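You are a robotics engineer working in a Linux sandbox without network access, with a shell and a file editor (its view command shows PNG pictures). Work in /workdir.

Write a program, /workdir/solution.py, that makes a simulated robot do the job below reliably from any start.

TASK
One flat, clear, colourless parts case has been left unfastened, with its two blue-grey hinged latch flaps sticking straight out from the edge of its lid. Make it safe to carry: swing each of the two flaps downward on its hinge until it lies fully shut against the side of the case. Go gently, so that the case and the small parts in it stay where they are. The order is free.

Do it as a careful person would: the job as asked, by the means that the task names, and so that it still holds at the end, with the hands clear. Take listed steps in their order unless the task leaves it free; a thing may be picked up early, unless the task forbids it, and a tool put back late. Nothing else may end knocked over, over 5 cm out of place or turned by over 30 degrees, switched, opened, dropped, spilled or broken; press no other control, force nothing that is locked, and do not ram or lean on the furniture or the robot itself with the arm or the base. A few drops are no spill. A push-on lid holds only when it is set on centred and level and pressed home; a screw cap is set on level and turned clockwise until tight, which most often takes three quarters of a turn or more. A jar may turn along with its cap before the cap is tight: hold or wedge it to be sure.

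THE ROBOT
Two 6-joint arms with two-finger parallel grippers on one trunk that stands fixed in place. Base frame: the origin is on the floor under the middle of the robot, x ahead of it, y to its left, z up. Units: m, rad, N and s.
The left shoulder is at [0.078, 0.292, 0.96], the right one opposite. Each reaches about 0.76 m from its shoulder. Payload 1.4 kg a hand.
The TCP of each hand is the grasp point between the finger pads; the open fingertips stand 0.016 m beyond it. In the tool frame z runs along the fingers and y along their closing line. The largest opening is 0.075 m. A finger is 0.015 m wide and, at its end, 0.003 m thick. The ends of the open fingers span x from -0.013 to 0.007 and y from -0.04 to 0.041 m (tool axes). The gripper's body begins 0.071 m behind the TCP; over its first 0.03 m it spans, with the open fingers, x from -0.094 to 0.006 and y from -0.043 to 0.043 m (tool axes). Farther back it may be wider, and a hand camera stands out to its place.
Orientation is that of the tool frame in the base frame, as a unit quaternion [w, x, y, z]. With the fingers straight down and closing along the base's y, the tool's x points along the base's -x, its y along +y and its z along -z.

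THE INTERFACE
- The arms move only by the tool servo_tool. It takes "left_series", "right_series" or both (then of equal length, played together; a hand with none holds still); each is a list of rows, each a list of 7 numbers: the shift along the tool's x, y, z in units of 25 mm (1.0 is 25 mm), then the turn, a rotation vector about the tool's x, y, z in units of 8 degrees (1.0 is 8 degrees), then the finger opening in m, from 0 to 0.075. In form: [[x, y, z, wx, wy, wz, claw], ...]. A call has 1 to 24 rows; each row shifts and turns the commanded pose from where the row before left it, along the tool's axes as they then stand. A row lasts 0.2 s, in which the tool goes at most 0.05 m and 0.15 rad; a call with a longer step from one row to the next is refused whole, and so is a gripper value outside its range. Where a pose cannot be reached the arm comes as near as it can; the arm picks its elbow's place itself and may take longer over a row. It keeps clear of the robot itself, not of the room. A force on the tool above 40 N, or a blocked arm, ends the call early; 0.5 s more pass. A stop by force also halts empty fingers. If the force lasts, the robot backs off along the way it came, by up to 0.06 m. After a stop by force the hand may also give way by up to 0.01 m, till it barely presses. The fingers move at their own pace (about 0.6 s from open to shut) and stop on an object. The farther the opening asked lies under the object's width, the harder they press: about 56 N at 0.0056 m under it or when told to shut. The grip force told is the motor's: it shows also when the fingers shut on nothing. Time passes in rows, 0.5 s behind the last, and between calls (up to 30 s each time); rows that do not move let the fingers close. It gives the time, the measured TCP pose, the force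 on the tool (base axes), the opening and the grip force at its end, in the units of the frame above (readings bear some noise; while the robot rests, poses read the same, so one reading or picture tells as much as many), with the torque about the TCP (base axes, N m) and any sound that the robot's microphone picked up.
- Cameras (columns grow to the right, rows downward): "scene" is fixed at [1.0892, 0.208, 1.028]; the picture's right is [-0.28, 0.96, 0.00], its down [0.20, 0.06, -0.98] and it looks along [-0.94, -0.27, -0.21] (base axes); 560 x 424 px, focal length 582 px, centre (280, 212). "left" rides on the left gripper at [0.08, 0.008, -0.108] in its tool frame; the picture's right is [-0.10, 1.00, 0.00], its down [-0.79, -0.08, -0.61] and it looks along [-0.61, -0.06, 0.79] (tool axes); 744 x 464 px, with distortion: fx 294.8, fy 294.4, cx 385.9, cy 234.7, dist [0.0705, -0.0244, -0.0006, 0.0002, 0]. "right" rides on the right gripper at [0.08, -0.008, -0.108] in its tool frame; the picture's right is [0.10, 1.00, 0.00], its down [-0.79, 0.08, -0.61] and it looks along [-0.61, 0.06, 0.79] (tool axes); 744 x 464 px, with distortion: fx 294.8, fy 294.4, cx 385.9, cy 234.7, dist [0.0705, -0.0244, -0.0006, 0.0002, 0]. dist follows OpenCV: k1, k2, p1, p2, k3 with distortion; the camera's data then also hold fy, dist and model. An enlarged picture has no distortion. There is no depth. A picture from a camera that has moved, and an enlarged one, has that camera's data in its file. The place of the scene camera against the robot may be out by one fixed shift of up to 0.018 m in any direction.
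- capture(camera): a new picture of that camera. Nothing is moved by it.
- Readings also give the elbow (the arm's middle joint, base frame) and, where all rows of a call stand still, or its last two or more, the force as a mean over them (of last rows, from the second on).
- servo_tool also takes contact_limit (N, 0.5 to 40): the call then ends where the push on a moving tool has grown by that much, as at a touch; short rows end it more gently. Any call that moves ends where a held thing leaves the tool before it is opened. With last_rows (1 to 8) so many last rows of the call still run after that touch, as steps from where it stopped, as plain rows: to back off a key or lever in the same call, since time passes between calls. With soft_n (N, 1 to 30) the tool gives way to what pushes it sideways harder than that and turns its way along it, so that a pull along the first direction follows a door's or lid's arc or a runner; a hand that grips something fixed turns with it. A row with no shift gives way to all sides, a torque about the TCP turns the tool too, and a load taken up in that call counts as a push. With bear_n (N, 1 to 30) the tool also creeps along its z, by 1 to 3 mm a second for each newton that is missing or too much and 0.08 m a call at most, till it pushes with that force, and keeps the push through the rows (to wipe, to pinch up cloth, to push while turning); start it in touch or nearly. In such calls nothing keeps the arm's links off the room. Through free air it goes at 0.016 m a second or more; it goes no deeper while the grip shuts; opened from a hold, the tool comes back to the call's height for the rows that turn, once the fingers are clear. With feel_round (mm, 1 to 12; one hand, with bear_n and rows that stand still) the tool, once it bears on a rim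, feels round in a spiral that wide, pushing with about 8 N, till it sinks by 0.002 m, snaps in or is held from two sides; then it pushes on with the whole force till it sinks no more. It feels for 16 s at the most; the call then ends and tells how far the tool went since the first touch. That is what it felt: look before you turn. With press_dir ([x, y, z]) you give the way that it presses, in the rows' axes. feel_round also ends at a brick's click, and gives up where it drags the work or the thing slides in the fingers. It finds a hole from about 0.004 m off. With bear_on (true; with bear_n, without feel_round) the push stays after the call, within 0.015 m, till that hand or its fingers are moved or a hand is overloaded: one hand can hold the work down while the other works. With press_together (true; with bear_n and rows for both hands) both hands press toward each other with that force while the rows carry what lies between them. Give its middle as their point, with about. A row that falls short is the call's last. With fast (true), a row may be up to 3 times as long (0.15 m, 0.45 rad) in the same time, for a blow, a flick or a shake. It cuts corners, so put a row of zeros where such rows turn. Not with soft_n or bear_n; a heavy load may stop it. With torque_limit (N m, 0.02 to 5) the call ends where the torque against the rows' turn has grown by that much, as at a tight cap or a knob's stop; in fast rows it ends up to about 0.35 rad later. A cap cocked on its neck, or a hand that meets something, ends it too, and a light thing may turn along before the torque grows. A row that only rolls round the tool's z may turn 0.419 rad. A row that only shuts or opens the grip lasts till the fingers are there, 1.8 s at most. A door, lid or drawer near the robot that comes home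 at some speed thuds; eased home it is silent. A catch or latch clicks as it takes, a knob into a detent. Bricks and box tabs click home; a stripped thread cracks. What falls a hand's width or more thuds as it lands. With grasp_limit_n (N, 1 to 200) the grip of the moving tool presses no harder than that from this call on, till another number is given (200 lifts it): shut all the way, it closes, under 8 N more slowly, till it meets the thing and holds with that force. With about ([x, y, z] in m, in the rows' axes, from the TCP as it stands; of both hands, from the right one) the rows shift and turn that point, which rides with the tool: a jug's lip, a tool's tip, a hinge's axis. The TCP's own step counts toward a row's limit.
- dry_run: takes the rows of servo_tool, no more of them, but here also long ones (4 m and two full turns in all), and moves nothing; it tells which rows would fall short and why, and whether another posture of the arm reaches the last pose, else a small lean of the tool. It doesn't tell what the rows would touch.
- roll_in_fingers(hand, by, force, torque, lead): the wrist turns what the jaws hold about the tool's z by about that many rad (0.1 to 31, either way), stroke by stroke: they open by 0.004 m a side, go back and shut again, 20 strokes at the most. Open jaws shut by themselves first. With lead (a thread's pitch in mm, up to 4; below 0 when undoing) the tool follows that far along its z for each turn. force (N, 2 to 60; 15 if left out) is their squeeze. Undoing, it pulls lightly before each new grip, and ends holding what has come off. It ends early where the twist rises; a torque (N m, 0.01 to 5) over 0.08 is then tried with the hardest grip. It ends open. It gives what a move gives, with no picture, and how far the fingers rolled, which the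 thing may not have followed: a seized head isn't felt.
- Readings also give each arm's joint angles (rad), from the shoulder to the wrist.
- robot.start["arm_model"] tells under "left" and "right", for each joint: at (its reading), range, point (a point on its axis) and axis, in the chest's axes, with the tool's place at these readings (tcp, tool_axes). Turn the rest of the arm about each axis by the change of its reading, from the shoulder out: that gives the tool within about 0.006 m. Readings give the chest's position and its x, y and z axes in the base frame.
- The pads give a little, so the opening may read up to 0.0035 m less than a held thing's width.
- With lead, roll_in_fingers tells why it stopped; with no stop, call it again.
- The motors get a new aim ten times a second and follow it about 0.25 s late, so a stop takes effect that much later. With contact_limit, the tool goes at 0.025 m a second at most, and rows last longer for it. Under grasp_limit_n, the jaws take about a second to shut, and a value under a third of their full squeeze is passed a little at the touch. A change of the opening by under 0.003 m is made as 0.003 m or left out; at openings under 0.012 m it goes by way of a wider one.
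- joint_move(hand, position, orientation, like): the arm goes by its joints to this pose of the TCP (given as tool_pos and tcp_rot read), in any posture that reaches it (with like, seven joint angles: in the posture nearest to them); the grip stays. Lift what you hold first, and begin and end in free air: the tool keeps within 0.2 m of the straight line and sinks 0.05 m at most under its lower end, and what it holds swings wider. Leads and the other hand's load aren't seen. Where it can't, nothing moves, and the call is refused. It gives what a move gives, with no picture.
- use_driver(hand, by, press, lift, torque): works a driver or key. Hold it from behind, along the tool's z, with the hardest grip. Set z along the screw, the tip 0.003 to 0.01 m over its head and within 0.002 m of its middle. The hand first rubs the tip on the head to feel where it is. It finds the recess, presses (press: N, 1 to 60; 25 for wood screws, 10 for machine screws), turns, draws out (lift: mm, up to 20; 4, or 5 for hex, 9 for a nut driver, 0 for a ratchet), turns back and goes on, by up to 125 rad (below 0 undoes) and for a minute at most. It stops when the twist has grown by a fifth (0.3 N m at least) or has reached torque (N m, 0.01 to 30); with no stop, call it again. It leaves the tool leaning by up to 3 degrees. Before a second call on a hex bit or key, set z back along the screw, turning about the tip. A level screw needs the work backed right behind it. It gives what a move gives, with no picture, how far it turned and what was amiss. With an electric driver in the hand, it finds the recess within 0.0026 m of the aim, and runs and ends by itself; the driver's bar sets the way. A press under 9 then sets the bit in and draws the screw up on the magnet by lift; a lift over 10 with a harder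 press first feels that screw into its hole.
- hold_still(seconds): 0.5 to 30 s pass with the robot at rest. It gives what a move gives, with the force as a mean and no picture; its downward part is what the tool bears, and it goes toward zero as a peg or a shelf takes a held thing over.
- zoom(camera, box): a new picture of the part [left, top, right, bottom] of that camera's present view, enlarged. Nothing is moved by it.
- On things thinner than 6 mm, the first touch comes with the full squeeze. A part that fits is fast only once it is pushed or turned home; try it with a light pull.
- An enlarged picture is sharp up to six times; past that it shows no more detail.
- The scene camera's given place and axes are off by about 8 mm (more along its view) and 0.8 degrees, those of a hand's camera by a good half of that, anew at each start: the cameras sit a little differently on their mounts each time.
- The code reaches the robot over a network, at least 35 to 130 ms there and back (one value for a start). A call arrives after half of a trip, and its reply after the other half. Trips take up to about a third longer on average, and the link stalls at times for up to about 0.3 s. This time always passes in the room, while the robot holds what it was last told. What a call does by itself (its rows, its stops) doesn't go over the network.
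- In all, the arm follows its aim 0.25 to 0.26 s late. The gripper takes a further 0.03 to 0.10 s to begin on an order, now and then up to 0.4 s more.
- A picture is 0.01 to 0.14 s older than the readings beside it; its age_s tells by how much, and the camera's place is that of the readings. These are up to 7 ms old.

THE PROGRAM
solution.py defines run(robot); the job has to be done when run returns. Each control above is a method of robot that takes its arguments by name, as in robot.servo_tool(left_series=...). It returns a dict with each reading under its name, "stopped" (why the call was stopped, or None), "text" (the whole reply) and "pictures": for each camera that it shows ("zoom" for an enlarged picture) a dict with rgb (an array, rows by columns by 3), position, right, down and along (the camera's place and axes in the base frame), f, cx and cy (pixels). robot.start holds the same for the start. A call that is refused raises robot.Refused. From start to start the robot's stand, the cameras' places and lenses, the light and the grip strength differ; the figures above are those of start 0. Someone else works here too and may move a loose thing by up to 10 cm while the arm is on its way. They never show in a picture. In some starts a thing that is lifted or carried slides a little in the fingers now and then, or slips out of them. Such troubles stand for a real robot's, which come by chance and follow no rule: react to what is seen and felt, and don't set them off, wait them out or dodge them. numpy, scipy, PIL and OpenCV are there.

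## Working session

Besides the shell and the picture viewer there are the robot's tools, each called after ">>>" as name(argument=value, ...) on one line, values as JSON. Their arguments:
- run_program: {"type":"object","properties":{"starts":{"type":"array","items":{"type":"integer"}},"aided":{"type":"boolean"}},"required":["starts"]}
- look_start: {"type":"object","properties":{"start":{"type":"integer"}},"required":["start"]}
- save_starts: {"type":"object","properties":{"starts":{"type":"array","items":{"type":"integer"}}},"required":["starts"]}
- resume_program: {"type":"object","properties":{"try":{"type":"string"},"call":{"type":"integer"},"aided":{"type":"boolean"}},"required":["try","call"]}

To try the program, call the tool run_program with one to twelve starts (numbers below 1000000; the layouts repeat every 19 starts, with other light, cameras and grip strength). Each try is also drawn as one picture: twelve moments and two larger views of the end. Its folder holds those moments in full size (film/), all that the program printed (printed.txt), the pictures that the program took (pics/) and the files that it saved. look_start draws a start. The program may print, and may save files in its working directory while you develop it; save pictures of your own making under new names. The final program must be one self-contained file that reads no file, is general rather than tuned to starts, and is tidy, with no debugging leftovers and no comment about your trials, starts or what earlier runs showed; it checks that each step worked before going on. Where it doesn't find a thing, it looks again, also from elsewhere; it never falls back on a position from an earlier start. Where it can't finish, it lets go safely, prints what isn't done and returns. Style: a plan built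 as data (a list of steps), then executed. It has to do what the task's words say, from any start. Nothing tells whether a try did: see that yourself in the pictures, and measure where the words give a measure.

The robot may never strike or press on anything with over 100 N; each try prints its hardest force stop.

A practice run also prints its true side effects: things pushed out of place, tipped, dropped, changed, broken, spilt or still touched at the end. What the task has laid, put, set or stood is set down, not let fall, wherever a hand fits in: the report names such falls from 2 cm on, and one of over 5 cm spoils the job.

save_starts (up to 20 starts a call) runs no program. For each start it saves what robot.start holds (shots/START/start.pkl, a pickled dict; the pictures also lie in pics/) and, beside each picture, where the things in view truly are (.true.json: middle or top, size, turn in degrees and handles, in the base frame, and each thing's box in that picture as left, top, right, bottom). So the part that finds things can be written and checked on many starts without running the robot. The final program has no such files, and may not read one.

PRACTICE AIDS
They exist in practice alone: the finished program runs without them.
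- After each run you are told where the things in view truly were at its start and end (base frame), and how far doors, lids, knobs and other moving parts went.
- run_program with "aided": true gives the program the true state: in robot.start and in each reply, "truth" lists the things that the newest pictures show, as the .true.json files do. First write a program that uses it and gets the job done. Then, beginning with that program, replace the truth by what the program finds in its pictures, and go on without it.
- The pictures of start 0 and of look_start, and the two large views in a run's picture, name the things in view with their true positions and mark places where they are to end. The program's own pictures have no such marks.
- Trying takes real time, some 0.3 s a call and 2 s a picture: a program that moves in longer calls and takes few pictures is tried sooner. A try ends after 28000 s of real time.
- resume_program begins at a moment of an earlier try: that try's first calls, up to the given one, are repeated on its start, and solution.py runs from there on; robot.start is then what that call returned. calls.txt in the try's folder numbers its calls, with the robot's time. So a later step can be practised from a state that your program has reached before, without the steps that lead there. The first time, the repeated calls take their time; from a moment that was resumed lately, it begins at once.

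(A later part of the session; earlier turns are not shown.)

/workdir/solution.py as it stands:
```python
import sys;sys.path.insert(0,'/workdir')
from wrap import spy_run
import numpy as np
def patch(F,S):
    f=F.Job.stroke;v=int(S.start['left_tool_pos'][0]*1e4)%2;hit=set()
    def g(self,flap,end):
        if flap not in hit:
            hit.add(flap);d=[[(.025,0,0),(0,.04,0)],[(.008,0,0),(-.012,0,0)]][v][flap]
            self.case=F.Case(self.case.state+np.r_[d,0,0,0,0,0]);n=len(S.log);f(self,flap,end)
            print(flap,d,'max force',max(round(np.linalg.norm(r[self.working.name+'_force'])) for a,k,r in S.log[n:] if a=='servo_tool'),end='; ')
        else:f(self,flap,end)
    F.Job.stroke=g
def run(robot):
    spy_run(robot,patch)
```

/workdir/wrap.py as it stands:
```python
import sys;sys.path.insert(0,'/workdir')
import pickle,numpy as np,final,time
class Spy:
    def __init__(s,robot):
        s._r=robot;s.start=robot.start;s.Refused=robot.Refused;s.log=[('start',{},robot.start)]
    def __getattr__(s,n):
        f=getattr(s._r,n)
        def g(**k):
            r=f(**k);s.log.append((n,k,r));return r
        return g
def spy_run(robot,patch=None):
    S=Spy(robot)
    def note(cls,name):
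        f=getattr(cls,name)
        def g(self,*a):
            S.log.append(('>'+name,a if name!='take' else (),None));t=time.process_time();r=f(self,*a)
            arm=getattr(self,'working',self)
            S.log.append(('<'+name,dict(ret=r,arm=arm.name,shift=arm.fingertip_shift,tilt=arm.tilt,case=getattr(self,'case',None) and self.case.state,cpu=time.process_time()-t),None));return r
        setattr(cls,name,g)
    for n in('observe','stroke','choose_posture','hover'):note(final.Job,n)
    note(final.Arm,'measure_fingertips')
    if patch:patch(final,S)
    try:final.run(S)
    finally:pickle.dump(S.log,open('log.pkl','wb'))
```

>>> run_program(starts=[0,1,4], aided=true)

```text
start 0: the program ran to its end; ended at 106 s after 114 calls; force stops 0; side effects: none; picture: runs/012_start0/film.png
truly, at the start (base frame, m): upper clear parts case left latch middle [0.626, 0.13, 0.797], turned to 90.0 degrees (shut 0.0, open 90.0); upper clear parts case right latch middle [0.626, -0.03, 0.797], turned to 90.0 degrees (shut 0.0, open 90.0); wheel hex middle [0.673, 0.134, 0.756], turned -113.0 degrees; wheel hex middle [0.675, 0.166, 0.756], turned -105.0 degrees; wheel hex middle [0.675, 0.067, 0.756], turned -96.0 degrees; wheel hex middle [0.673, 0.035, 0.756], turned -80.0 degrees; wheel hex middle [0.699, 0.149, 0.756], turned -104.0 degrees; wheel hex middle [0.699, 0.05, 0.756], turned -98.0 degrees; brass pinion middle [0.673, -0.064, 0.757], turned -98.0 degrees; brass pinion middle [0.675, -0.032, 0.757], turned -71.0 degrees; upper clear parts case lid middle [0.73, 0.05, 0.794], turned to -0.0 degrees (shut 0.0, open 115.0); upper clear parts case middle [0.728, 0.05, 0.77], turned -90.0 degrees; brass pinion middle [0.699,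 -0.049, 0.757], turned -97.0 degrees; cream spur gear middle [0.772, 0.149, 0.757], turned -90.0 degrees; rod end middle [0.767, 0.067, 0.755], turned -94.0 degrees; rod end middle [0.765, 0.035, 0.755], turned -81.0 degrees
truly, at the end (base frame, m): upper clear parts case left latch middle [0.638, 0.13, 0.783], turned to 0.0 degrees (shut 0.0, open 90.0); upper clear parts case right latch middle [0.636, -0.031, 0.783], turned to 0.1 degrees (shut 0.0, open 90.0); wheel hex middle [0.68, 0.165, 0.756], turned -106.0 degrees; wheel hex middle [0.678, 0.133, 0.756], turned -113.0 degrees; wheel hex middle [0.704, 0.148, 0.756], turned -105.0 degrees; brass pinion middle [0.675, -0.065, 0.757], turned -98.0 degrees; wheel hex middle [0.679, 0.066, 0.756], turned -97.0 degrees; brass pinion middle [0.677, -0.033, 0.757], turned -72.0 degrees; wheel hex middle [0.676, 0.034, 0.756], turned -80.0 degrees; brass pinion middle [0.701, -0.051, 0.757], turned -97.0 degrees; wheel hex middle [0.703, 0.049, 0.756], turned -99.0 degrees; upper clear parts case lid middle [0.734, 0.048, 0.794], turned to -0.0 degrees (shut 0.0, open 115.0); upper clear parts case middle [0.732, 0.048, 0.77], turned -91.0 degrees; cream spur gear middle [0.777, 0.147, 0.757], turned -91.0 degrees
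truly, parts that move: upper clear parts case left latch turns from 0 (shut) to 90 (open) degrees: 90 at the start, 0 to 90 on the way, 0 at the end; upper clear parts case right latch turns from 0 (shut) to 90 (open) degrees: 90 at the start, 0.1 to 90 on the way, 0.1 at the end; upper clear parts case lid turns from 0 (shut) to 115 (open) degrees: -0 at the start, -0 to -0 on the way, -0 at the end; servo spline turns from -60 (shut) to 60 (open) degrees: -0 at the start, -0 to -0 on the way, -0 at the end
0 (0.008, 0, 0) max force 10; 1 (-0.012, 0, 0) max force 11; Both flaps are shut.

start 1: the program ran to its end; ended at 117 s after 127 calls; force stops 0; side effects: none; picture: runs/012_start1/film.png
truly, at the start (base frame, m): upper clear parts case left latch middle [0.626, 0.08, 0.797], turned to 90.0 degrees (shut 0.0, open 90.0); upper clear parts case right latch middle [0.626, -0.081, 0.797], turned to 90.0 degrees (shut 0.0, open 90.0); brass pinion middle [0.673, -0.115, 0.757], turned -98.0 degrees; brass pinion middle [0.675, -0.083, 0.757], turned -71.0 degrees; brass pinion middle [0.699, -0.1, 0.757], turned -97.0 degrees; wheel hex middle [0.673, -0.015, 0.756], turned -80.0 degrees; wheel hex middle [0.675, 0.116, 0.756], turned -105.0 degrees; wheel hex middle [0.673, 0.084, 0.756], turned -113.0 degrees; wheel hex middle [0.675, 0.017, 0.756], turned -96.0 degrees; wheel hex middle [0.699, 0.0, 0.756], turned -98.0 degrees
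truly, at the end (base frame, m): upper clear parts case left latch middle [0.632, 0.08, 0.783], turned to 0.0 degrees (shut 0.0, open 90.0); upper clear parts case right latch middle [0.632, -0.081, 0.783], turned to 0.1 degrees (shut 0.0, open 90.0); brass pinion middle [0.673, -0.114, 0.757], turned -97.0 degrees; wheel hex middle [0.674, 0.116, 0.756], turned -105.0 degrees; brass pinion middle [0.675, -0.082, 0.757], turned -71.0 degrees; wheel hex middle [0.672, 0.084, 0.756], turned -112.0 degrees; brass pinion middle [0.698, -0.099, 0.757], turned -97.0 degrees; wheel hex middle [0.698, 0.099, 0.756], turned -104.0 degrees; wheel hex middle [0.672, -0.015, 0.756], turned -80.0 degrees; wheel hex middle [0.674, 0.017, 0.756], turned -96.0 degrees; wheel hex middle [0.698, 0.0, 0.756], turned -98.0 degrees; upper clear parts case lid middle [0.729, 0.0, 0.794], turned to -0.0 degrees (shut 0.0, open 115.0); cream spur gear middle [0.772, -0.099, 0.757], turned -90.0 degrees; cream spur gear middle [0.771, 0.099, 0.757], turned -90.0 degrees; upper clear parts case middle [0.728, 0.0, 0.77], turned -90.0 degrees
truly, parts that move: upper clear parts case left latch turns from 0 (shut) to 90 (open) degrees: 90 at the start, 0 to 90 on the way, 0 at the end; upper clear parts case right latch turns from 0 (shut) to 90 (open) degrees: 90 at the start, 0.1 to 90 on the way, 0.1 at the end; upper clear parts case lid turns from 0 (shut) to 115 (open) degrees: -0 at the start, -0 to -0 on the way, -0 at the end; servo spline turns from -60 (shut) to 60 (open) degrees: -0 at the start, -0 to -0 on the way, -0 at the end
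0 (0.025, 0, 0) max force 12; 1 (0, 0.04, 0) max force 10; Both flaps are shut.

start 4: the program ran to its end; ended at 85 s after 91 calls; force stops 0; side effects: none; picture: runs/012_start4/film.png
truly, at the start (base frame, m): upper clear parts case left latch middle [0.626, 0.13, 0.797], turned to 90.0 degrees (shut 0.0, open 90.0); upper clear parts case right latch middle [0.626, -0.031, 0.797], turned to 90.0 degrees (shut 0.0, open 90.0); brass pinion middle [0.673, -0.065, 0.757], turned -98.0 degrees; brass pinion middle [0.675, -0.033, 0.757], turned -71.0 degrees; brass pinion middle [0.699, -0.05, 0.757], turned -97.0 degrees; wheel hex middle [0.673, 0.035, 0.756], turned -80.0 degrees; wheel hex middle [0.675, 0.067, 0.756], turned -96.0 degrees; wheel hex middle [0.699, 0.05, 0.756], turned -98.0 degrees; upper clear parts case lid middle [0.73, 0.05, 0.794], turned to -0.0 degrees (shut 0.0, open 115.0); wheel hex middle [0.675, 0.166, 0.756], turned -105.0 degrees; upper clear parts case middle [0.728, 0.05, 0.77], turned -90.0 degrees; cream spur gear middle [0.772, -0.05, 0.757], turned -90.0 degrees
truly, at the end (base frame, m): upper clear parts case left latch middle [0.636, 0.13, 0.783], turned to -0.0 degrees (shut 0.0, open 90.0); upper clear parts case right latch middle [0.634, -0.031, 0.783], turned to 0.1 degrees (shut 0.0, open 90.0); wheel hex middle [0.678, 0.166, 0.756], turned -105.0 degrees; wheel hex middle [0.676, 0.134, 0.756], turned -113.0 degrees; wheel hex middle [0.702, 0.148, 0.756], turned -105.0 degrees; brass pinion middle [0.674, -0.065, 0.757], turned -98.0 degrees; wheel hex middle [0.677, 0.066, 0.756], turned -97.0 degrees; wheel hex middle [0.675, 0.034, 0.756], turned -80.0 degrees; brass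 pinion middle [0.676, -0.033, 0.757], turned -71.0 degrees; brass pinion middle [0.7, -0.05, 0.757], turned -97.0 degrees; wheel hex middle [0.701, 0.049, 0.756], turned -98.0 degrees; upper clear parts case lid middle [0.732, 0.049, 0.794], turned to -0.0 degrees (shut 0.0, open 115.0); upper clear parts case middle [0.731, 0.049, 0.77], turned -90.0 degrees; cream spur gear middle [0.775, 0.148, 0.757], turned -90.0 degrees; rod end middle [0.77, 0.065, 0.755], turned -95.0 degrees
truly, parts that move: upper clear parts case left latch turns from 0 (shut) to 90 (open) degrees: 90 at the start, -0 to 90 on the way, -0 at the end; upper clear parts case right latch turns from 0 (shut) to 90 (open) degrees: 90 at the start, 0.1 to 90 on the way, 0.1 at the end; upper clear parts case lid turns from 0 (shut) to 115 (open) degrees: -0 at the start, -0 to -0 on the way, -0 at the end; servo spline turns from -60 (shut) to 60 (open) degrees: -0 at the start, -0 to -0 on the way, -0 at the end
0 (0.008, 0, 0) max force 9; 1 (-0.012, 0, 0) max force 11; Both flaps are shut.
```

```bash
cd /workdir && python3 rep.py 012 v
```

```text
012_start0 l2[ 2.9 -1.2  0.3] r2[-0.6 -1.3 -0.4] o90,90 o90,90 o90,90 [l n12 end -1.6,9.3 y-0 None out@hinge -1.6..3.7] o16,89 o20,89 [l n14 end 11.2,-12.9 y-0 click out@hinge 12.2..13.0] o-1,89 o1,91 o1,91 [r n21 end 17.9,-11.7 y-1 None out@hinge 23.9..25.6] o1,88 o1,87 [r n16 end 8.5,-11.6 y1 click out@hinge 11.2..13.0] o1,-2 o1,-2  0 (0.008, 0, 0) max force 10; 1 (-0.012, 0, 0) max force 11; Both flaps are shut.
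    11,45 8,42 2,43 1,38 2,31 3,23 4,20 4,16:85 2,14:69 3,9:32 2,9:32 -2,9:31 37,27:24
    14,45:24 12,39:24 10,36:24 8,34:24 10,25:24 11,20:24 12,15:24 12,11:24 13,5:24 12,2:24 13,-4:24 14,-6:24 13,-9:20 11,-13:0 35,29:0
    14,49 21,37 23,36 25,33 24,34 23,31 24,20 24,16 25,10 25,4 26,-0 25,-1 25,-7 24,-10 23,-10 22,-10 20,-10 19,-9 19,-11 18,-11:88 18,-12:86 42,29:86
    11,48:86 10,45:86 12,35:86 12,30:86 12,22:86 13,17:86 13,13:78 12,11:72 12,9:66 11,4:51 11,0:41 12,-4:35 12,-8:26 13,-14:22 11,-14:15 8,-12:0 35,24:0
012_start1 l2[ 0.4  1.1 -0.7] r2[0.4 3.8 2.8] o91,90 o90,90 o89,89 [l n13 end -20.2,13.4 y-3 None out@hinge -20.2..-13.6] o85,90 o85,89 [l n18 end 7.7,-10.8 y-1 click out@hinge 11.4..12.6] o-2,90 o1,90 o1,90 [r n26 end 3.2,-9.5 y41 None out@hinge 12.1..13.5] o1,91 HOVERFAIL o1,90 o1,91 [r n16 end 8.6,-10.0 y1 click out@hinge 10.8..12.2] o1,-1 o0,-1  0 (0.025, 0, 0) max force 12; 1 (0, 0.04, 0) max force 10; Both flaps are shut.
    7,48 3,45 -2,44 -7,41 -14,40 -13,35 -13,29 -14,24 -15,22 -14,16 -15,14 -18,14 -20,13 20,26:84
    11,48:84 11,45:84 13,40:84 12,35:84 12,28:84 11,25:84 12,19:84 13,15:84 12,12:74 12,8:61 12,3:49 11,-1:41 12,-4:35 12,-9:24 12,-12:20 13,-14:19 11,-14:14 8,-11:0 35,26:0
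    11,48 11,48 12,46 11,45 12,44 11,44 13,40 12,40 12,36 11,31 12,23 13,19 13,15 13,9 13,6 13,0 12,-1 12,-4 12,-8 12,-11 12,-12 8,-10 8,-10 6,-10 6,-11 3,-9 31,27
    14,44 12,40 10,36 8,34 10,23 10,21 11,16:88 11,13:78 12,7:59 12,2:47 12,-2:40 13,-6:33 12,-10:23 13,-13:20 11,-12:13 9,-10:0 37,26:0
012_start4 l2[ 1.2 -0.5 -9.8] r2[  2.9  -2.3 -12. ] o91,91 o90,89 o89,90 [l n12 end 1.3,5.9 y-0 click out@hinge 1.3..3.2] o-2,90 o0,91 o1,90 [r n20 end 17.8,-12.8 y-0 None out@hinge 23.6..24.0] o1,87 o0,86 [r n15 end 9.4,-11.3 y1 click out@hinge 11.0..12.2] o0,-2 o1,-2  0 (0.008, 0, 0) max force 9; 1 (-0.012, 0, 0) max force 11; Both flaps are shut.
    10,46 8,42 4,41 3,34 1,32 1,26 3,18 3,16 2,15:89 2,11:53 3,8:25 1,6:0 40,26:0
    16,47 24,33 23,33 23,33 23,29 24,21 24,16 24,11 24,6 24,3 24,-1 24,-5 24,-9 23,-10 23,-12 22,-13 19,-10 19,-10 18,-11:89 18,-13:85 42,25:85
    13,46:85 11,42:85 10,38:85 10,30:85 12,24:85 12,19:85 11,15:85 11,13:80 12,8:64 12,4:54 12,-0:44 14,-7:36 14,-13:27 13,-14:21 9,-11:0 36,26:0
```

```bash
cd /workdir && cp final.py solution.py && wc -l solution.py && awk 'length>120' solution.py | head; python -m pyflakes solution.py; cat solution.py
```

```text
646 solution.py
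"""Swings the two latch flaps of a clear parts case shut with the closed fingertips.

A hand camera finds the case by fitting a model of its front: two blue flaps, white ribs and a foot line.
Each flap is stroked down and inward in small steps until its catch clicks, and is then looked at again.

Case axes: origin on the hinge line midway between the flaps, x into the case, y to the left, z up.
A flap's angle is 0 when it is shut and 90 degrees when it sticks straight out.
Lengths are in m and angles in rad, but for the tool's lean, yaw and roll, which are in degrees.
"""
import itertools
from collections import namedtuple
from functools import cached_property

import cv2
import numpy as np
from scipy.ndimage import map_coordinates
from scipy.optimize import least_squares
from scipy.spatial.transform import Rotation

# The case. A shut flap is a plate, a catch and a knuckle, each as (x from, x to, half width, z from, z to).
LEFT, RIGHT = FLAPS = (0, 1)
FLAP_Y = (0.0805, -0.0805)
FLAP_BOXES = [(-0.0046, -0.0032, 0.0148, -0.0202, 0.0016),
              (-0.0032, -0.0001, 0.0124, -0.0162, -0.0146),
              (-0.0032, 0.0005, 0.0121, -0.0009, 0.0011)]
RIB_X, RIB_PITCH = 0.0029, 0.0228
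FOOT_X, FOOT_Z = 0.0017, -0.0414
SHUT_ANGLE, SHUT_ANGLE_AFTER_CLICK = np.radians([8, 13])

# The search for it. Spaces are boxes given by two corners; NEARBY is reckoned from where it was last seen.
WORK_SPACE = np.array([[0.45, -0.45, 0.68], [0.92, 0.45, 0.88]])
NEARBY = np.array([[-0.15, -0.25, -0.045], [0.15, 0.25, 0.025]])
TILT_SPREAD = np.radians(4)
TRIAL_ANGLES = np.radians([90, 45, 0])
FAIR_SUPPORT, SURE_SUPPORT = np.array([[0.63, 0.63, 0.7], [0.8, 0.8, 0.88]])
GRIPPER_PATCH, GRIPPER_TINT = np.s_[385:455, 290:480], np.array([0, 0.045, 0.05])

# The fingers, in tool axes: the edge of their ends that faces the camera, and the edge that leads in a stroke.
NEAR_EDGE = np.array([0.006, 0.0, 0.016])
NOSE = np.array([-0.007, 0.0, 0.016])
END_HALF_GAP = 0.0012
OPEN, CLOSED = 0.075, 0.0
FINGERTIP_BOX = [246, 127, 526, 301]

# Poses of the left hand as (x, y, z, lean, yaw); those of the right hand are their mirror images.
PARKED = (0.42, 0.24, 0.98, 25, 0)
FINGERTIP_VIEWS = [(0.50, 0.32, 0.92, 20, 6), (0.53, 0.34, 0.91, 16, 8), (0.51, 0.30, 0.89, 24, 8),
                   (0.50, 0.36, 0.93, 22, 0), (0.54, 0.26, 0.93, 12, 0), (0.48, 0.27, 0.91, 26, 0),
                   (0.56, 0.20, 0.92, 10, -5), (0.56, 0.30, 0.90, 20, 5)]
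SURVEY_VIEWS = [(0.50, 0.13, 0.98, 38, -10), (0.50, 0.10, 0.93, 42, -5),
                (0.44, 0.18, 0.96, 30, -20), (0.56, 0.14, 0.95, 40, 0)]

# The stroke. Postures are (lean, roll): a flatter hand reaches farther, and rolls its camera off the table.
POSTURES = [(52, 0), (57, 25), (63, 45)]
INWARD_YAW = 12
SPARE_REACH, LOWEST_AIM = 0.012, -0.02
# Spots are places of the nose as (out from the hinge, above the hinge).
LOOK_SPOTS = [(0.042, 0.085), (0.060, 0.105), (0.030, 0.115)]
READY_SPOTS = [(0.012, 0.045), (0.020, 0.058), (0.036, 0.072)]
LOOK_TOLERANCE, READY_TOLERANCE = 0.03, 0.012
# Legs of the stroke as (out, above, step length). A last leg presses inward, and farther at each new stroke.
DOWN_LEGS = [(0.012, 0.040, 0.006), (0.012, 0.023, 0.006), (0.012, -0.009, 0.004), (0.011, -0.0105, 0.002)]
PRESS_END, PRESS_MORE, PRESS_STEP = 0.004, 0.002, 0.0012
TOUCH_HEIGHT = 0.018
RETREAT = np.array([-0.03, 0.0, 0.045])
MOST_STROKES, MOST_ROUNDS = 4, 10

# The soft joints: how the aim is steered, and how far the tool may trail it.
STEER_GAIN, MOST_LEAD, BLOCKED_LAG, MOST_TRAIL = 0.6, 0.018, 0.011, 0.035


def turn(vector):
    return Rotation.from_rotvec(vector).as_matrix()


def tool_axes(lean, yaw, roll=0):
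    """Fingers leaning ahead from straight down, turned about the vertical and rolled about their length."""
    lean, yaw, roll = np.radians([lean, yaw, roll])
    return turn([0, 0, yaw]) @ turn([0, np.pi - lean, 0]) @ turn([0, 0, roll])


def slopes(function, point, step):
    base = np.array(function(point))
    return np.array([(np.array(function(point + d)) - base) / step for d in np.eye(len(point)) * step]).T


def box_corners(box):
    x0, x1, half, z0, z1 = box
    return np.array(list(itertools.product((x0, x1), (-half, half), (z0, z1))))


FLAP_SOLIDS = [box_corners(box) for box in FLAP_BOXES]
FLAP_CORNERS = np.vstack(FLAP_SOLIDS[:2])
FLAP_MIDDLE = FLAP_SOLIDS[0].mean(0)


class Picture:
    """A camera picture with its geometry, and maps of how blue and how white each pixel is."""

    def __init__(self, data):
        self.rgb = data["rgb"].astype(np.float32)
        self.size = np.array(self.rgb.shape[1::-1])
        self.eye = np.array(data["position"], float)
        self.axes = np.array([data["right"], data["down"], data["along"]], float)
        self.f = data["f"]
        self.lens = np.array([[self.f, 0, data["cx"]], [0, data.get("fy", self.f), data["cy"]], [0, 0, 1]])
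        self.dist = np.array(data.get("dist", np.zeros(5)), float)

    @cached_property
    def tones(self):
        """The logarithms of red, green and blue, with the colour cast that shows on the grey gripper taken out."""
        cast = np.log(self.rgb[GRIPPER_PATCH].mean((0, 1)) + 12) - GRIPPER_TINT
        return (np.log(cv2.GaussianBlur(self.rgb, (0, 0), 0.7) + 12) - cast).astype(np.float32)

    @cached_property
    def blue(self):
        """High for the flaps' blue-grey, and lower for violet things."""
        cyan, violet = np.moveaxis(np.diff(self.tones), -1, 0)
        return cyan + violet - 2.5 * np.maximum(violet - np.maximum(cyan, 0), 0)

    @cached_property
    def white(self):
        return self.tones[..., 2].copy()

    def pixels(self, points):
        local = (np.atleast_2d(points) - self.eye) @ self.axes.T
        xy = local[:, :2] / np.maximum(local[:, 2:], 0.02)
        r2 = np.minimum((xy ** 2).sum(1, keepdims=True), 2.5)
        xy = xy * (1 + self.dist[0] * r2 + self.dist[1] * r2 ** 2)
        return xy * self.lens.diagonal()[:2] + self.lens[:2, 2] - 0.5

    def hull(self, points):
        return cv2.convexHull(self.pixels(points).astype(np.float32))

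    def ray(self, pixel):
        xy = cv2.undistortPoints(np.array([[pixel]], float) + 0.5, self.lens, self.dist)[0, 0]
        return np.append(xy, 1) @ self.axes

    def holds(self, pixels):
        return np.all((pixels > 2) & (pixels < self.size - 3), axis=-1)


class Case:
    """A pose of the case. Its state is the origin, the tilt about x and y, the yaw and the two flap angles."""

    def __init__(self, state):
        self.state = np.array(state, float)
        self.origin, self.tilt, self.yaw, self.angles = self.state[:3], self.state[3:5], self.state[5], self.state[6:]
        self.axes = turn([*self.tilt, 0]) @ turn([0, 0, self.yaw])

    def place(self, points, flap=None):
        """Points of the case, or of one of its flaps, in the base frame."""
        points = np.asarray(points, float)
        if flap is not None:
            points = points @ turn([0, self.angles[flap], 0]).T + [0, FLAP_Y[flap], 0]
        return points @ self.axes.T + self.origin

    def spot(self, flap, out, up):
        return self.place([-out, FLAP_Y[flap], up])

    def tilted(self, tilt, pivot):
        """The same case, swung about a pivot until it has the given tilt."""
        swing = turn([*tilt, 0]) @ turn([*self.tilt, 0]).T
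        return Case([*(pivot + swing @ (self.origin - pivot)), *tilt, self.yaw, *self.angles])


# First guesses of the case's pose, from pairs of blue patches.

def patch_contrast(picture, contour, length):
    """How much bluer a patch is than the ring around it."""
    pad = max(3, int(0.12 * length))
    x, y, width, height = cv2.boundingRect(contour)
    x0, y0 = max(x - pad, 0), max(y - pad, 0)
    window = picture.blue[y0:y + height + pad, x0:x + width + pad]
    inside = cv2.fillPoly(np.zeros(window.shape, np.uint8), [contour - [x0, y0]], 1) > 0
    gap = cv2.distanceTransform((~inside).astype(np.uint8), cv2.DIST_L2, 3)
    ring = (gap > 1) & (gap <= pad)
    if inside.sum() < 10 or ring.sum() < 10:
        return 0.0
    return float(np.percentile(window[inside], 30) - np.percentile(window[ring], 70))


def blue_patches(picture):
    """The compact blue patches of a picture, clearest first."""
    found, kept = [], []
    for level in np.arange(-0.06, 0.4, 0.03):
        mask = cv2.morphologyEx((picture.blue > level).astype(np.uint8), cv2.MORPH_OPEN, np.ones((3, 3), np.uint8))
        for contour in cv2.findContours(mask, cv2.RETR_LIST, cv2.CHAIN_APPROX_SIMPLE)[0]:
            area = -cv2.contourArea(contour, True)
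            length = max(cv2.minAreaRect(contour)[1]) + 1
            if area < max(30, 0.75 * cv2.contourArea(cv2.convexHull(contour))) or not 0.04 < length / picture.f < 0.45:
                continue
            contrast = patch_contrast(picture, contour, length)
            if contrast > 0.04:
                moments = cv2.moments(contour)
                found.append(dict(centre=np.array([moments["m10"], moments["m01"]]) / moments["m00"],
                                  area=area + cv2.arcLength(contour, True) / 2, length=length, contrast=contrast))
    for patch in sorted(found, key=lambda p: -p["contrast"]):
        if all(np.linalg.norm(patch["centre"] - other["centre"]) > 0.15 * other["length"]
               or abs(np.log(patch["length"] / other["length"])) > 0.2 for other in kept):
            kept.append(patch)
    return kept


def flap_candidates(picture, patches, angle, space):
    """The patches that could be a flap at that angle within a space, each with the place that its size implies."""
    corners = (FLAP_CORNERS - FLAP_MIDDLE) @ turn([0, angle, 0]).T
    candidates = []
    for patch in patches:
        sight = picture.ray(patch["centre"]) * picture.f * 0.035 / patch["length"]
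        hull = picture.hull(picture.eye + sight + corners)
        scale = max(cv2.minAreaRect(hull)[1]) / patch["length"]
        fullness = patch["area"] * scale ** 2 / (cv2.contourArea(hull) + 1)
        places = picture.eye + np.outer([0.85, 1, 1.15], scale * sight)
        if np.all((places > space[0]) & (places < space[1]), axis=1).any() and 0.55 < fullness < 1.9:
            candidates.append(dict(patch, point=places[1], angle=angle))
    return candidates[:10]


def case_from_pair(picture, pair):
    """The pose that best explains two candidates as the left and the right flap, and its misfit."""
    angles = [patch["angle"] for patch in pair]
    left, right = (patch["point"] for patch in pair)
    guess = [*(left + right) / 2, 0, 0, np.arctan2(right[0] - left[0], left[1] - right[1])]

    def misfit(pose):
        case, errors = Case([*pose, *angles]), list(pose[3:5] / TILT_SPREAD)
        for flap, patch in enumerate(pair):
            hull = picture.hull(case.place(FLAP_CORNERS, flap))
            centre = picture.pixels(case.place(FLAP_MIDDLE, flap))[0]
            errors += [*((centre - patch["centre"]) / (0.03 * patch["length"])),
                       np.log((cv2.contourArea(hull) + 1) / patch["area"]) / 0.15,
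                       np.log((max(cv2.minAreaRect(hull)[1]) + 1) / patch["length"]) / 0.08]
        return errors

    fit = least_squares(misfit, guess, jac=lambda pose: slopes(misfit, pose, 3e-4),
                        x_scale=[0.01] * 3 + [0.05] * 3, max_nfev=15)
    return Case([*fit.x, *angles]), fit.cost


def guess_cases(picture, expected):
    """Yields poses worth refining: the expected one, those that blue patches suggest, then other flap angles."""
    space = WORK_SPACE
    if expected is not None:
        yield expected
        space = expected.origin + NEARBY
    patches = blue_patches(picture)
    candidates = [c for angle in TRIAL_ANGLES for c in flap_candidates(picture, patches, angle, space)]
    guesses = []
    for left, right in itertools.permutations(candidates, 2):
        across = left["point"] - right["point"]
        if across[1] > 0.07 and 0.1 < np.linalg.norm(across) < 0.27 and abs(across[2]) < 0.08:
            guesses.append(case_from_pair(picture, (left, right)))
    yield from (case for case, cost in sorted(guesses, key=lambda guess: guess[1])[:16] if cost < 25)
    if expected is not None:
        yield from (Case([*expected.state[:6], *angles]) for angles in itertools.product(TRIAL_ANGLES, repeat=2))


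# The exact pose, from the flaps' outlines and the white lines on the case's front.

def outline_samples(picture, case, flap):
    """Points on a flap's outline as the camera sees it, and their outward normals in the picture."""
    shadows = [picture.pixels(case.place(solid, flap)).astype(np.float32) for solid in FLAP_SOLIDS]
    hulls = [cv2.convexHull(shadow) for shadow in shadows]
    points, normals = [], []
    for solid, pixels, hull in zip(FLAP_SOLIDS, shadows, hulls):
        order = cv2.convexHull(pixels, returnPoints=False)[:, 0]
        for a, b in zip(order, np.roll(order, -1)):
            count = int(np.linalg.norm(solid[a] - solid[b]) / 0.002)
            edge = pixels[b] - pixels[a]
            if count < 4 or np.linalg.norm(edge) < 4:
                continue
            normal = np.array([edge[1], -edge[0]]) / np.linalg.norm(edge)
            normal *= np.sign(normal @ (pixels[a] - pixels.mean(0)))
            for share in np.linspace(0.1, 0.9, count):
                pixel = (pixels[a] + share * edge).tolist()
                if all(cv2.pointPolygonTest(other, pixel, False) < 0 for other in hulls if other is not hull):
                    points.append(solid[a] + share * (solid[b] - solid[a]))
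                    normals.append(normal)
    return np.reshape(points, (-1, 3)), np.reshape(normals, (-1, 2))


def line_samples(picture, case):
    """Points on the ribs and the foot line that no flap or keeper hides, and their normals in the picture."""
    ribs = [(RIB_X, RIB_PITCH * (k + 0.5), z) for k in range(-6, 6) for z in np.linspace(-0.037, -0.01, 7)]
    foot = [(FOOT_X, y, FOOT_Z) for y in np.linspace(-0.135, 0.135, 40)]
    points = np.array(ribs + foot)
    ways = np.array([(0, 0, 1)] * len(ribs) + [(0, 1, 0)] * len(foot))
    pixels = picture.pixels(case.place(points))
    along = picture.pixels(case.place(points + 0.001 * ways)) - pixels
    normals = along[:, ::-1] * [1, -1] / (np.linalg.norm(along, axis=1, keepdims=True) + 1e-9)
    hulls = [picture.hull(case.place(FLAP_CORNERS, flap)) for flap in FLAPS]
    free = np.array([all(cv2.pointPolygonTest(hull, pixel, True) < -3 for hull in hulls) for pixel in pixels.tolist()])
    free &= (abs(abs(points[:, 1]) - FLAP_Y[LEFT]) >= 0.016) | (points[:, 2] <= -0.022)
    return points[free], normals[free]


class Edges:
    """Where the picture shows a flap's outline, or with no flap the white lines, within reach (mm) of a pose."""

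    def __init__(self, picture, case, flap, reach):
        points, normals = line_samples(picture, case) if flap is None else outline_samples(picture, case, flap)
< truncated lines 305-321 >
...fter)
        else:
            response = 0.5 * (np.minimum(before, at(-2)) + before) - after
        rows, best = np.arange(len(points)), np.argmax(response * (1 - 0.3 * steps ** 2), axis=1)
        seen = picture.holds(pixels)
        good = seen & (response[rows, best] > 0.03) & (best > 0) & (best < len(steps) - 1)
        self.picture, self.flap, self.seen = picture, flap, seen.sum()
        self.points, self.normals = points[good], normals[good]
        self.found = (pixels + offsets[rows, best][:, None] * normals)[good]
        self.tolerance = np.maximum(0.15 * per_mm[good, 0], 0.5)

    def gaps(self, case):
        pixels = self.picture.pixels(case.place(self.points, self.flap))
        return ((pixels - self.found) * self.normals).sum(1) / self.tolerance

    def support(self, case):
        """From 0 to 1: how closely the points in view lie on what the picture shows."""
        return np.exp(-self.gaps(case) ** 2 / 8).sum() / max(self.seen, 20)


Fit = namedtuple("Fit", "case support")


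def refine(picture, case):
    """Pulls a guess onto the picture; gives the pose and the support of the two flaps and of the lines."""
    first_angles, everything = case.angles, (*FLAPS, None)
    for reach, parts, angle_spread in [(4, FLAPS, 0.15), (3, FLAPS, 0.15), (4, everything, 1),
                                       (3, everything, 1), (1.5, everything, 1), (1, everything, 1)]:
        edges = [Edges(picture, case, part, reach) for part in parts]

        def misfit(state):
            trial = Case(state)
            gaps = np.concatenate([edge.gaps(trial) for edge in edges]) / reach
            return np.concatenate([np.sign(gaps) * np.sqrt(np.log1p(gaps ** 2)),
                                   trial.tilt / TILT_SPREAD, (trial.angles - first_angles) / angle_spread])

        case = Case(least_squares(misfit, case.state, jac=lambda state: slopes(misfit, state, 1e-6),
                                  x_scale=[0.01] * 3 + [0.1] * 5, max_nfev=12).x)
    return Fit(case, np.array([edge.support(case) for edge in edges]))


def best_of(fits):
    return max(fits, key=lambda fit: fit.support.sum())


def find_case(picture, expected=None):
    """The first sure pose of the case in a picture, else the best of the fair ones, else None.

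    A flap looks much the same at two angles, so a promising fit is tried again from each trial angle.
    """
    fair = []
    for guess in guess_cases(picture, expected):
        fit = refine(picture, guess)
        if fit.support[-1] < FAIR_SUPPORT[-1]:
            continue
        for flap, angle in itertools.product(FLAPS, TRIAL_ANGLES):
            state = fit.case.state.copy()
            state[6 + flap] = angle
            fit = best_of([fit, refine(picture, Case(state))])
        if np.all(fit.support > SURE_SUPPORT):
            return fit.case
        if np.all(fit.support > FAIR_SUPPORT):
            fair.append(fit)
    return best_of(fair).case if fair else None


# The fingertips as the hand's own camera sees them.

def finger_end(picture, point, sideways):
    """The pixel of the dark finger's end that lies near a point, or None."""
    centre, aside = picture.pixels([point, point + 0.001 * sideways])
    across = aside - centre
    ahead = np.array([across[1], -across[0]])
    grid = np.arange(-18, 18.01, 0.2)
    spots = centre + grid[None, :, None] * across + grid[:, None, None] * ahead
    red = map_coordinates(picture.rgb[..., 0], [spots[..., 1], spots[..., 0]], order=1, mode="nearest")
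    red = cv2.GaussianBlur(red, (0, 0), 1).astype(np.uint8)
    level = max(cv2.threshold(red, 0, 1, cv2.THRESH_OTSU)[0], 0.72 * np.median(red[-30:]))
    dark = cv2.morphologyEx((red <= level).astype(np.uint8), cv2.MORPH_OPEN, np.ones((7, 7), np.uint8))
    labels = cv2.connectedComponents(dark)[1]
    if not labels[0].any():
        return None
    finger = labels == np.bincount(labels[0][labels[0] > 0]).argmax()
    rows, columns = np.nonzero(finger)
    end = rows.max()
    if not 15 < end < len(grid) - 10 or finger[end - 5].sum() > 25 or finger[end - 15].sum() > 38:
        return None
    return centre + grid[end] * ahead + grid[columns[rows > end - 5]].mean() * across


def fingertip_shift(picture, arm):
    """How far, in tool axes, the camera sees the open fingertips from their nominal place, or None."""
    sideways = arm.axes[:, 1]
    span = (arm.opening + 2 * END_HALF_GAP) * sideways
    middle = arm.position + arm.axes @ NEAR_EDGE
    ends = [finger_end(picture, middle + side * span, sideways) for side in (-0.5, 0.5)]
    if any(end is None for end in ends):
        return None
    a, b = (picture.ray(end) for end in ends)
    depths = np.linalg.lstsq(np.column_stack([-a, b]), span, rcond=None)[0]
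    a, b = depths[0] * a, depths[1] * b
    shift = arm.axes.T @ (picture.eye + (a + b) / 2 - middle)
    return shift if np.linalg.norm(b - a - span) < 0.002 and np.linalg.norm(shift) < 0.025 else None


class Arm:
    """One arm: the pose it is told, the pose it reads, and what its camera has shown about their errors."""

    def __init__(self, robot, name, side):
        self.robot, self.name, self.side = robot, name, side
        self.fingertip_shift = np.zeros(3)
        self.measured = False
        self.tilt = np.zeros(2)
        self.read(robot.start)
        self.aim = self.position, self.axes

    def read(self, reply):
        self.position = np.array(reply[f"{self.name}_tool_pos"], float)
        self.axes = Rotation.from_quat(np.roll(reply[f"{self.name}_tcp_rot"], -1)).as_matrix()
        self.opening = reply[f"{self.name}_gripper_width"]
        self.clicked = "click" in str(reply.get("heard"))

    def nose(self):
        return self.position + self.axes @ (NOSE + self.fingertip_shift)

    def position_for(self, nose, axes):
        return nose - axes @ (NOSE + self.fingertip_shift)

    def series(self, position, axes, opening):
        """The rows of an even, straight move from the present aim."""
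        shift = self.aim[1].T @ (position - self.aim[0])
        swing = Rotation.from_matrix(self.aim[1].T @ axes).as_rotvec()
        count = int(np.clip(np.ceil(max(np.linalg.norm(shift) / 0.025, np.linalg.norm(swing) / 0.1)), 1, 24))
        shift, swing = shift / count, swing / count
        rows = [[*(turn(-k * swing) @ shift / 0.025), *(swing / np.radians(8)), opening] for k in range(count)]
        return {f"{self.name}_series": np.array(rows).tolist()}

    def reaches(self, position, axes):
        return "every row is in reach" in self.robot.dry_run(**self.series(position, axes, CLOSED))

    def move(self, position, axes, opening=CLOSED):
        """Tells whether the move went through; if not, the aim starts anew from where the arm is."""
        reply = self.robot.servo_tool(**self.series(position, axes, opening))
        self.read(reply)
        arrived = (not reply["stopped"] and "out of reach" not in reply["text"]
                   and np.linalg.norm(self.position - position) < MOST_TRAIL)
        self.aim = (position, axes) if arrived else (self.position, self.axes)
        return arrived

    def move_to_view(self, view, opening=CLOSED):
        x, y, z, lean, yaw = view
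        pose = np.array([x, self.side * y, z]), tool_axes(lean, self.side * yaw)
        return self.move(*pose, opening) or self.move(*pose, opening)

    def measure_fingertips(self):
        """Looks at the open fingertips before changing backgrounds until two views agree."""
        shifts = []
        for view in FINGERTIP_VIEWS:
            self.move_to_view(view, OPEN)
            reply = self.robot.zoom(camera=self.name, box=FINGERTIP_BOX)
            shift = fingertip_shift(Picture(reply["pictures"]["zoom"]), self)
            if shift is None:
                continue
            alike = [other for other in shifts if np.linalg.norm(shift - other) < 0.0025]
            if alike:
                self.fingertip_shift, self.measured = np.mean([shift, *alike], axis=0), True
                break
            shifts.append(shift)


class Job:
    """The steps of the plan. Each tells whether it worked."""

    def __init__(self, robot):
        self.robot = robot
        self.arms = [Arm(robot, "left", 1), Arm(robot, "right", -1)]
        self.working = None
        self.case = None
        self.clicked = [False, False]

    def take(self, arm):
        """Makes room for an arm by parking the one that worked before it."""
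        if self.working not in (None, arm):
            self.working.move_to_view(PARKED)
        self.working = arm

    def working_first(self):
        return sorted(self.arms, key=lambda arm: arm is not self.working)

    def observe(self):
        """Finds the case from where the working arm stands.

        The case lies level, so any tilt that it shows is an error of the arm's readings. It is kept with
        the arm, and the case is stored level, at its seen place relative to the fingertips.
        """
        arm = self.working
        picture = Picture(self.robot.capture(camera=arm.name)["pictures"][arm.name])
        seen = find_case(picture, self.case and self.case.tilted(arm.tilt, arm.nose()))
        if seen is not None:
            arm.tilt, self.case = seen.tilt, seen.tilted((0, 0), arm.nose())
        return seen is not None

    def stroke_axes(self, arm, flap, posture):
        side = np.sign(FLAP_Y[flap])
        return turn([*arm.tilt, 0]) @ self.case.axes @ tool_axes(posture[0], -side * INWARD_YAW, side * posture[1])

    def in_reach(self, arm, flap, posture, spare=0):
        axes = self.stroke_axes(arm, flap, posture)
        return arm.reaches(arm.position_for(self.case.spot(flap, PRESS_END - spare, LOWEST_AIM), axes), axes)

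    def choose_posture(self, flap):
        """Takes an arm that reaches the end of the stroke, with room to spare if it can, and gives its posture."""
        hinge = self.case.spot(flap, 0, 0)
        arms = sorted((arm for arm in self.arms if arm.measured), key=lambda arm: -arm.side * hinge[1])
        for spare, posture, arm in itertools.product((SPARE_REACH, 0), POSTURES, arms):
            if self.in_reach(arm, flap, posture, spare):
                self.take(arm)
                return posture
        return None

    def hover(self, flap, posture, spots, tolerance):
        """Looks at a flap from the first spot that shows it; tells whether it lies where it was expected."""
        arm, expected = self.working, self.case.spot(flap, 0, 0)
        for spot in spots:
            axes = self.stroke_axes(arm, flap, posture)
            if arm.move(arm.position_for(self.case.spot(flap, *spot), axes), axes) and self.observe():
                return np.linalg.norm(self.case.spot(flap, 0, 0) - expected) < tolerance
        self.survey()
        return False

    def stroke_path(self, flap, end):
        path = [self.working.nose()]
        for out, up, step in [*DOWN_LEGS, (end, DOWN_LEGS[-1][1], PRESS_STEP)]:
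            goal = self.case.spot(flap, out, up)
            steps = int(np.ceil(np.linalg.norm(goal - path[-1]) / step - 0.01))
            path += list(np.linspace(path[-1], goal, steps + 1)[1:])
        return path[1:]

    def stroke(self, flap, end):
        """Leads the nose down past the hinge and then inward, up to the click, a block or the given end.

        The soft joints trail their aim, so the aim leads the path by an amount that each step corrects.
        """
        arm = self.working
        position, axes = arm.aim
        lead = position - arm.position_for(arm.nose(), axes)
        for wanted in self.stroke_path(flap, end):
            moved = arm.move(arm.position_for(wanted + lead, axes), axes)
            lag = wanted - arm.nose()
            blocked = wanted[2] < self.case.origin[2] + TOUCH_HEIGHT and np.linalg.norm(lag) > BLOCKED_LAG
            if arm.clicked or blocked or not moved:
                break
            lead = np.clip(lead + STEER_GAIN * lag, -MOST_LEAD, MOST_LEAD)
        self.clicked[flap] |= arm.clicked
        arm.move(arm.aim[0] + self.case.axes @ RETREAT, axes)

    def is_shut(self, flap):
        return self.case.angles[flap] < (SHUT_ANGLE_AFTER_CLICK if self.clicked[flap] else SHUT_ANGLE)

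    def measure_fingertips(self):
        for arm in self.arms:
            self.take(arm)
            arm.measure_fingertips()
        return any(arm.measured for arm in self.arms)

    def survey(self):
        for view in SURVEY_VIEWS:
            for arm in self.working_first():
                self.take(arm)
                if arm.move_to_view(view) and self.observe():
                    return True
        self.case = None
        return False

    def shut_flap(self, flap):
        """Looks, comes close, looks again and strokes, until a close look shows the flap shut."""
        strokes = 0
        for _ in range(MOST_ROUNDS):
            posture = self.case and self.choose_posture(flap)
            if posture is None:
                break
            if not self.hover(flap, posture, LOOK_SPOTS, LOOK_TOLERANCE):
                continue
            if self.is_shut(flap) or strokes == MOST_STROKES:
                return self.is_shut(flap)
            if self.in_reach(self.working, flap, posture) and self.hover(flap, posture, READY_SPOTS, READY_TOLERANCE):
                self.stroke(flap, PRESS_END - strokes * PRESS_MORE)
                strokes += 1
        return False

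    def shut_flap_if_open(self, flap):
        return self.case is not None and (self.is_shut(flap) or self.shut_flap(flap))

    def park(self):
        return all([arm.move_to_view(PARKED) for arm in self.working_first()])


Step = namedtuple("Step", "goal action arguments needed", defaults=((), False))

# A step that is needed ends the plan when it fails. Of two steps with one goal, the later has the last word.
PLAN = [Step("measure the fingertips", Job.measure_fingertips, needed=True),
        Step("find the case", Job.survey, needed=True),
        Step("shut the left flap", Job.shut_flap, (LEFT,)),
        Step("shut the right flap", Job.shut_flap, (RIGHT,)),
        Step("look the case over", Job.survey, needed=True),
        Step("shut the left flap", Job.shut_flap_if_open, (LEFT,)),
        Step("shut the right flap", Job.shut_flap_if_open, (RIGHT,))]
LAST_STEP = Step("take the hands clear", Job.park)


def execute(job, step):
    try:
        return step.action(job, *step.arguments)
    except job.robot.Refused as refusal:
        print(f"Refused while trying to {step.goal}: {refusal}")
        return False


def run(robot):
    job = Job(robot)
    done = {step.goal: False for step in PLAN}
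    for step in PLAN:
        done[step.goal] = execute(job, step)
        if step.needed and not done[step.goal]:
            break
    done[LAST_STEP.goal] = execute(job, LAST_STEP)
    left_over = [goal for goal, worked in done.items() if not worked]
    print("Not done: " + "; ".join(left_over) if left_over else "Both flaps are shut.")
python3.13: No module named pyflakes
```

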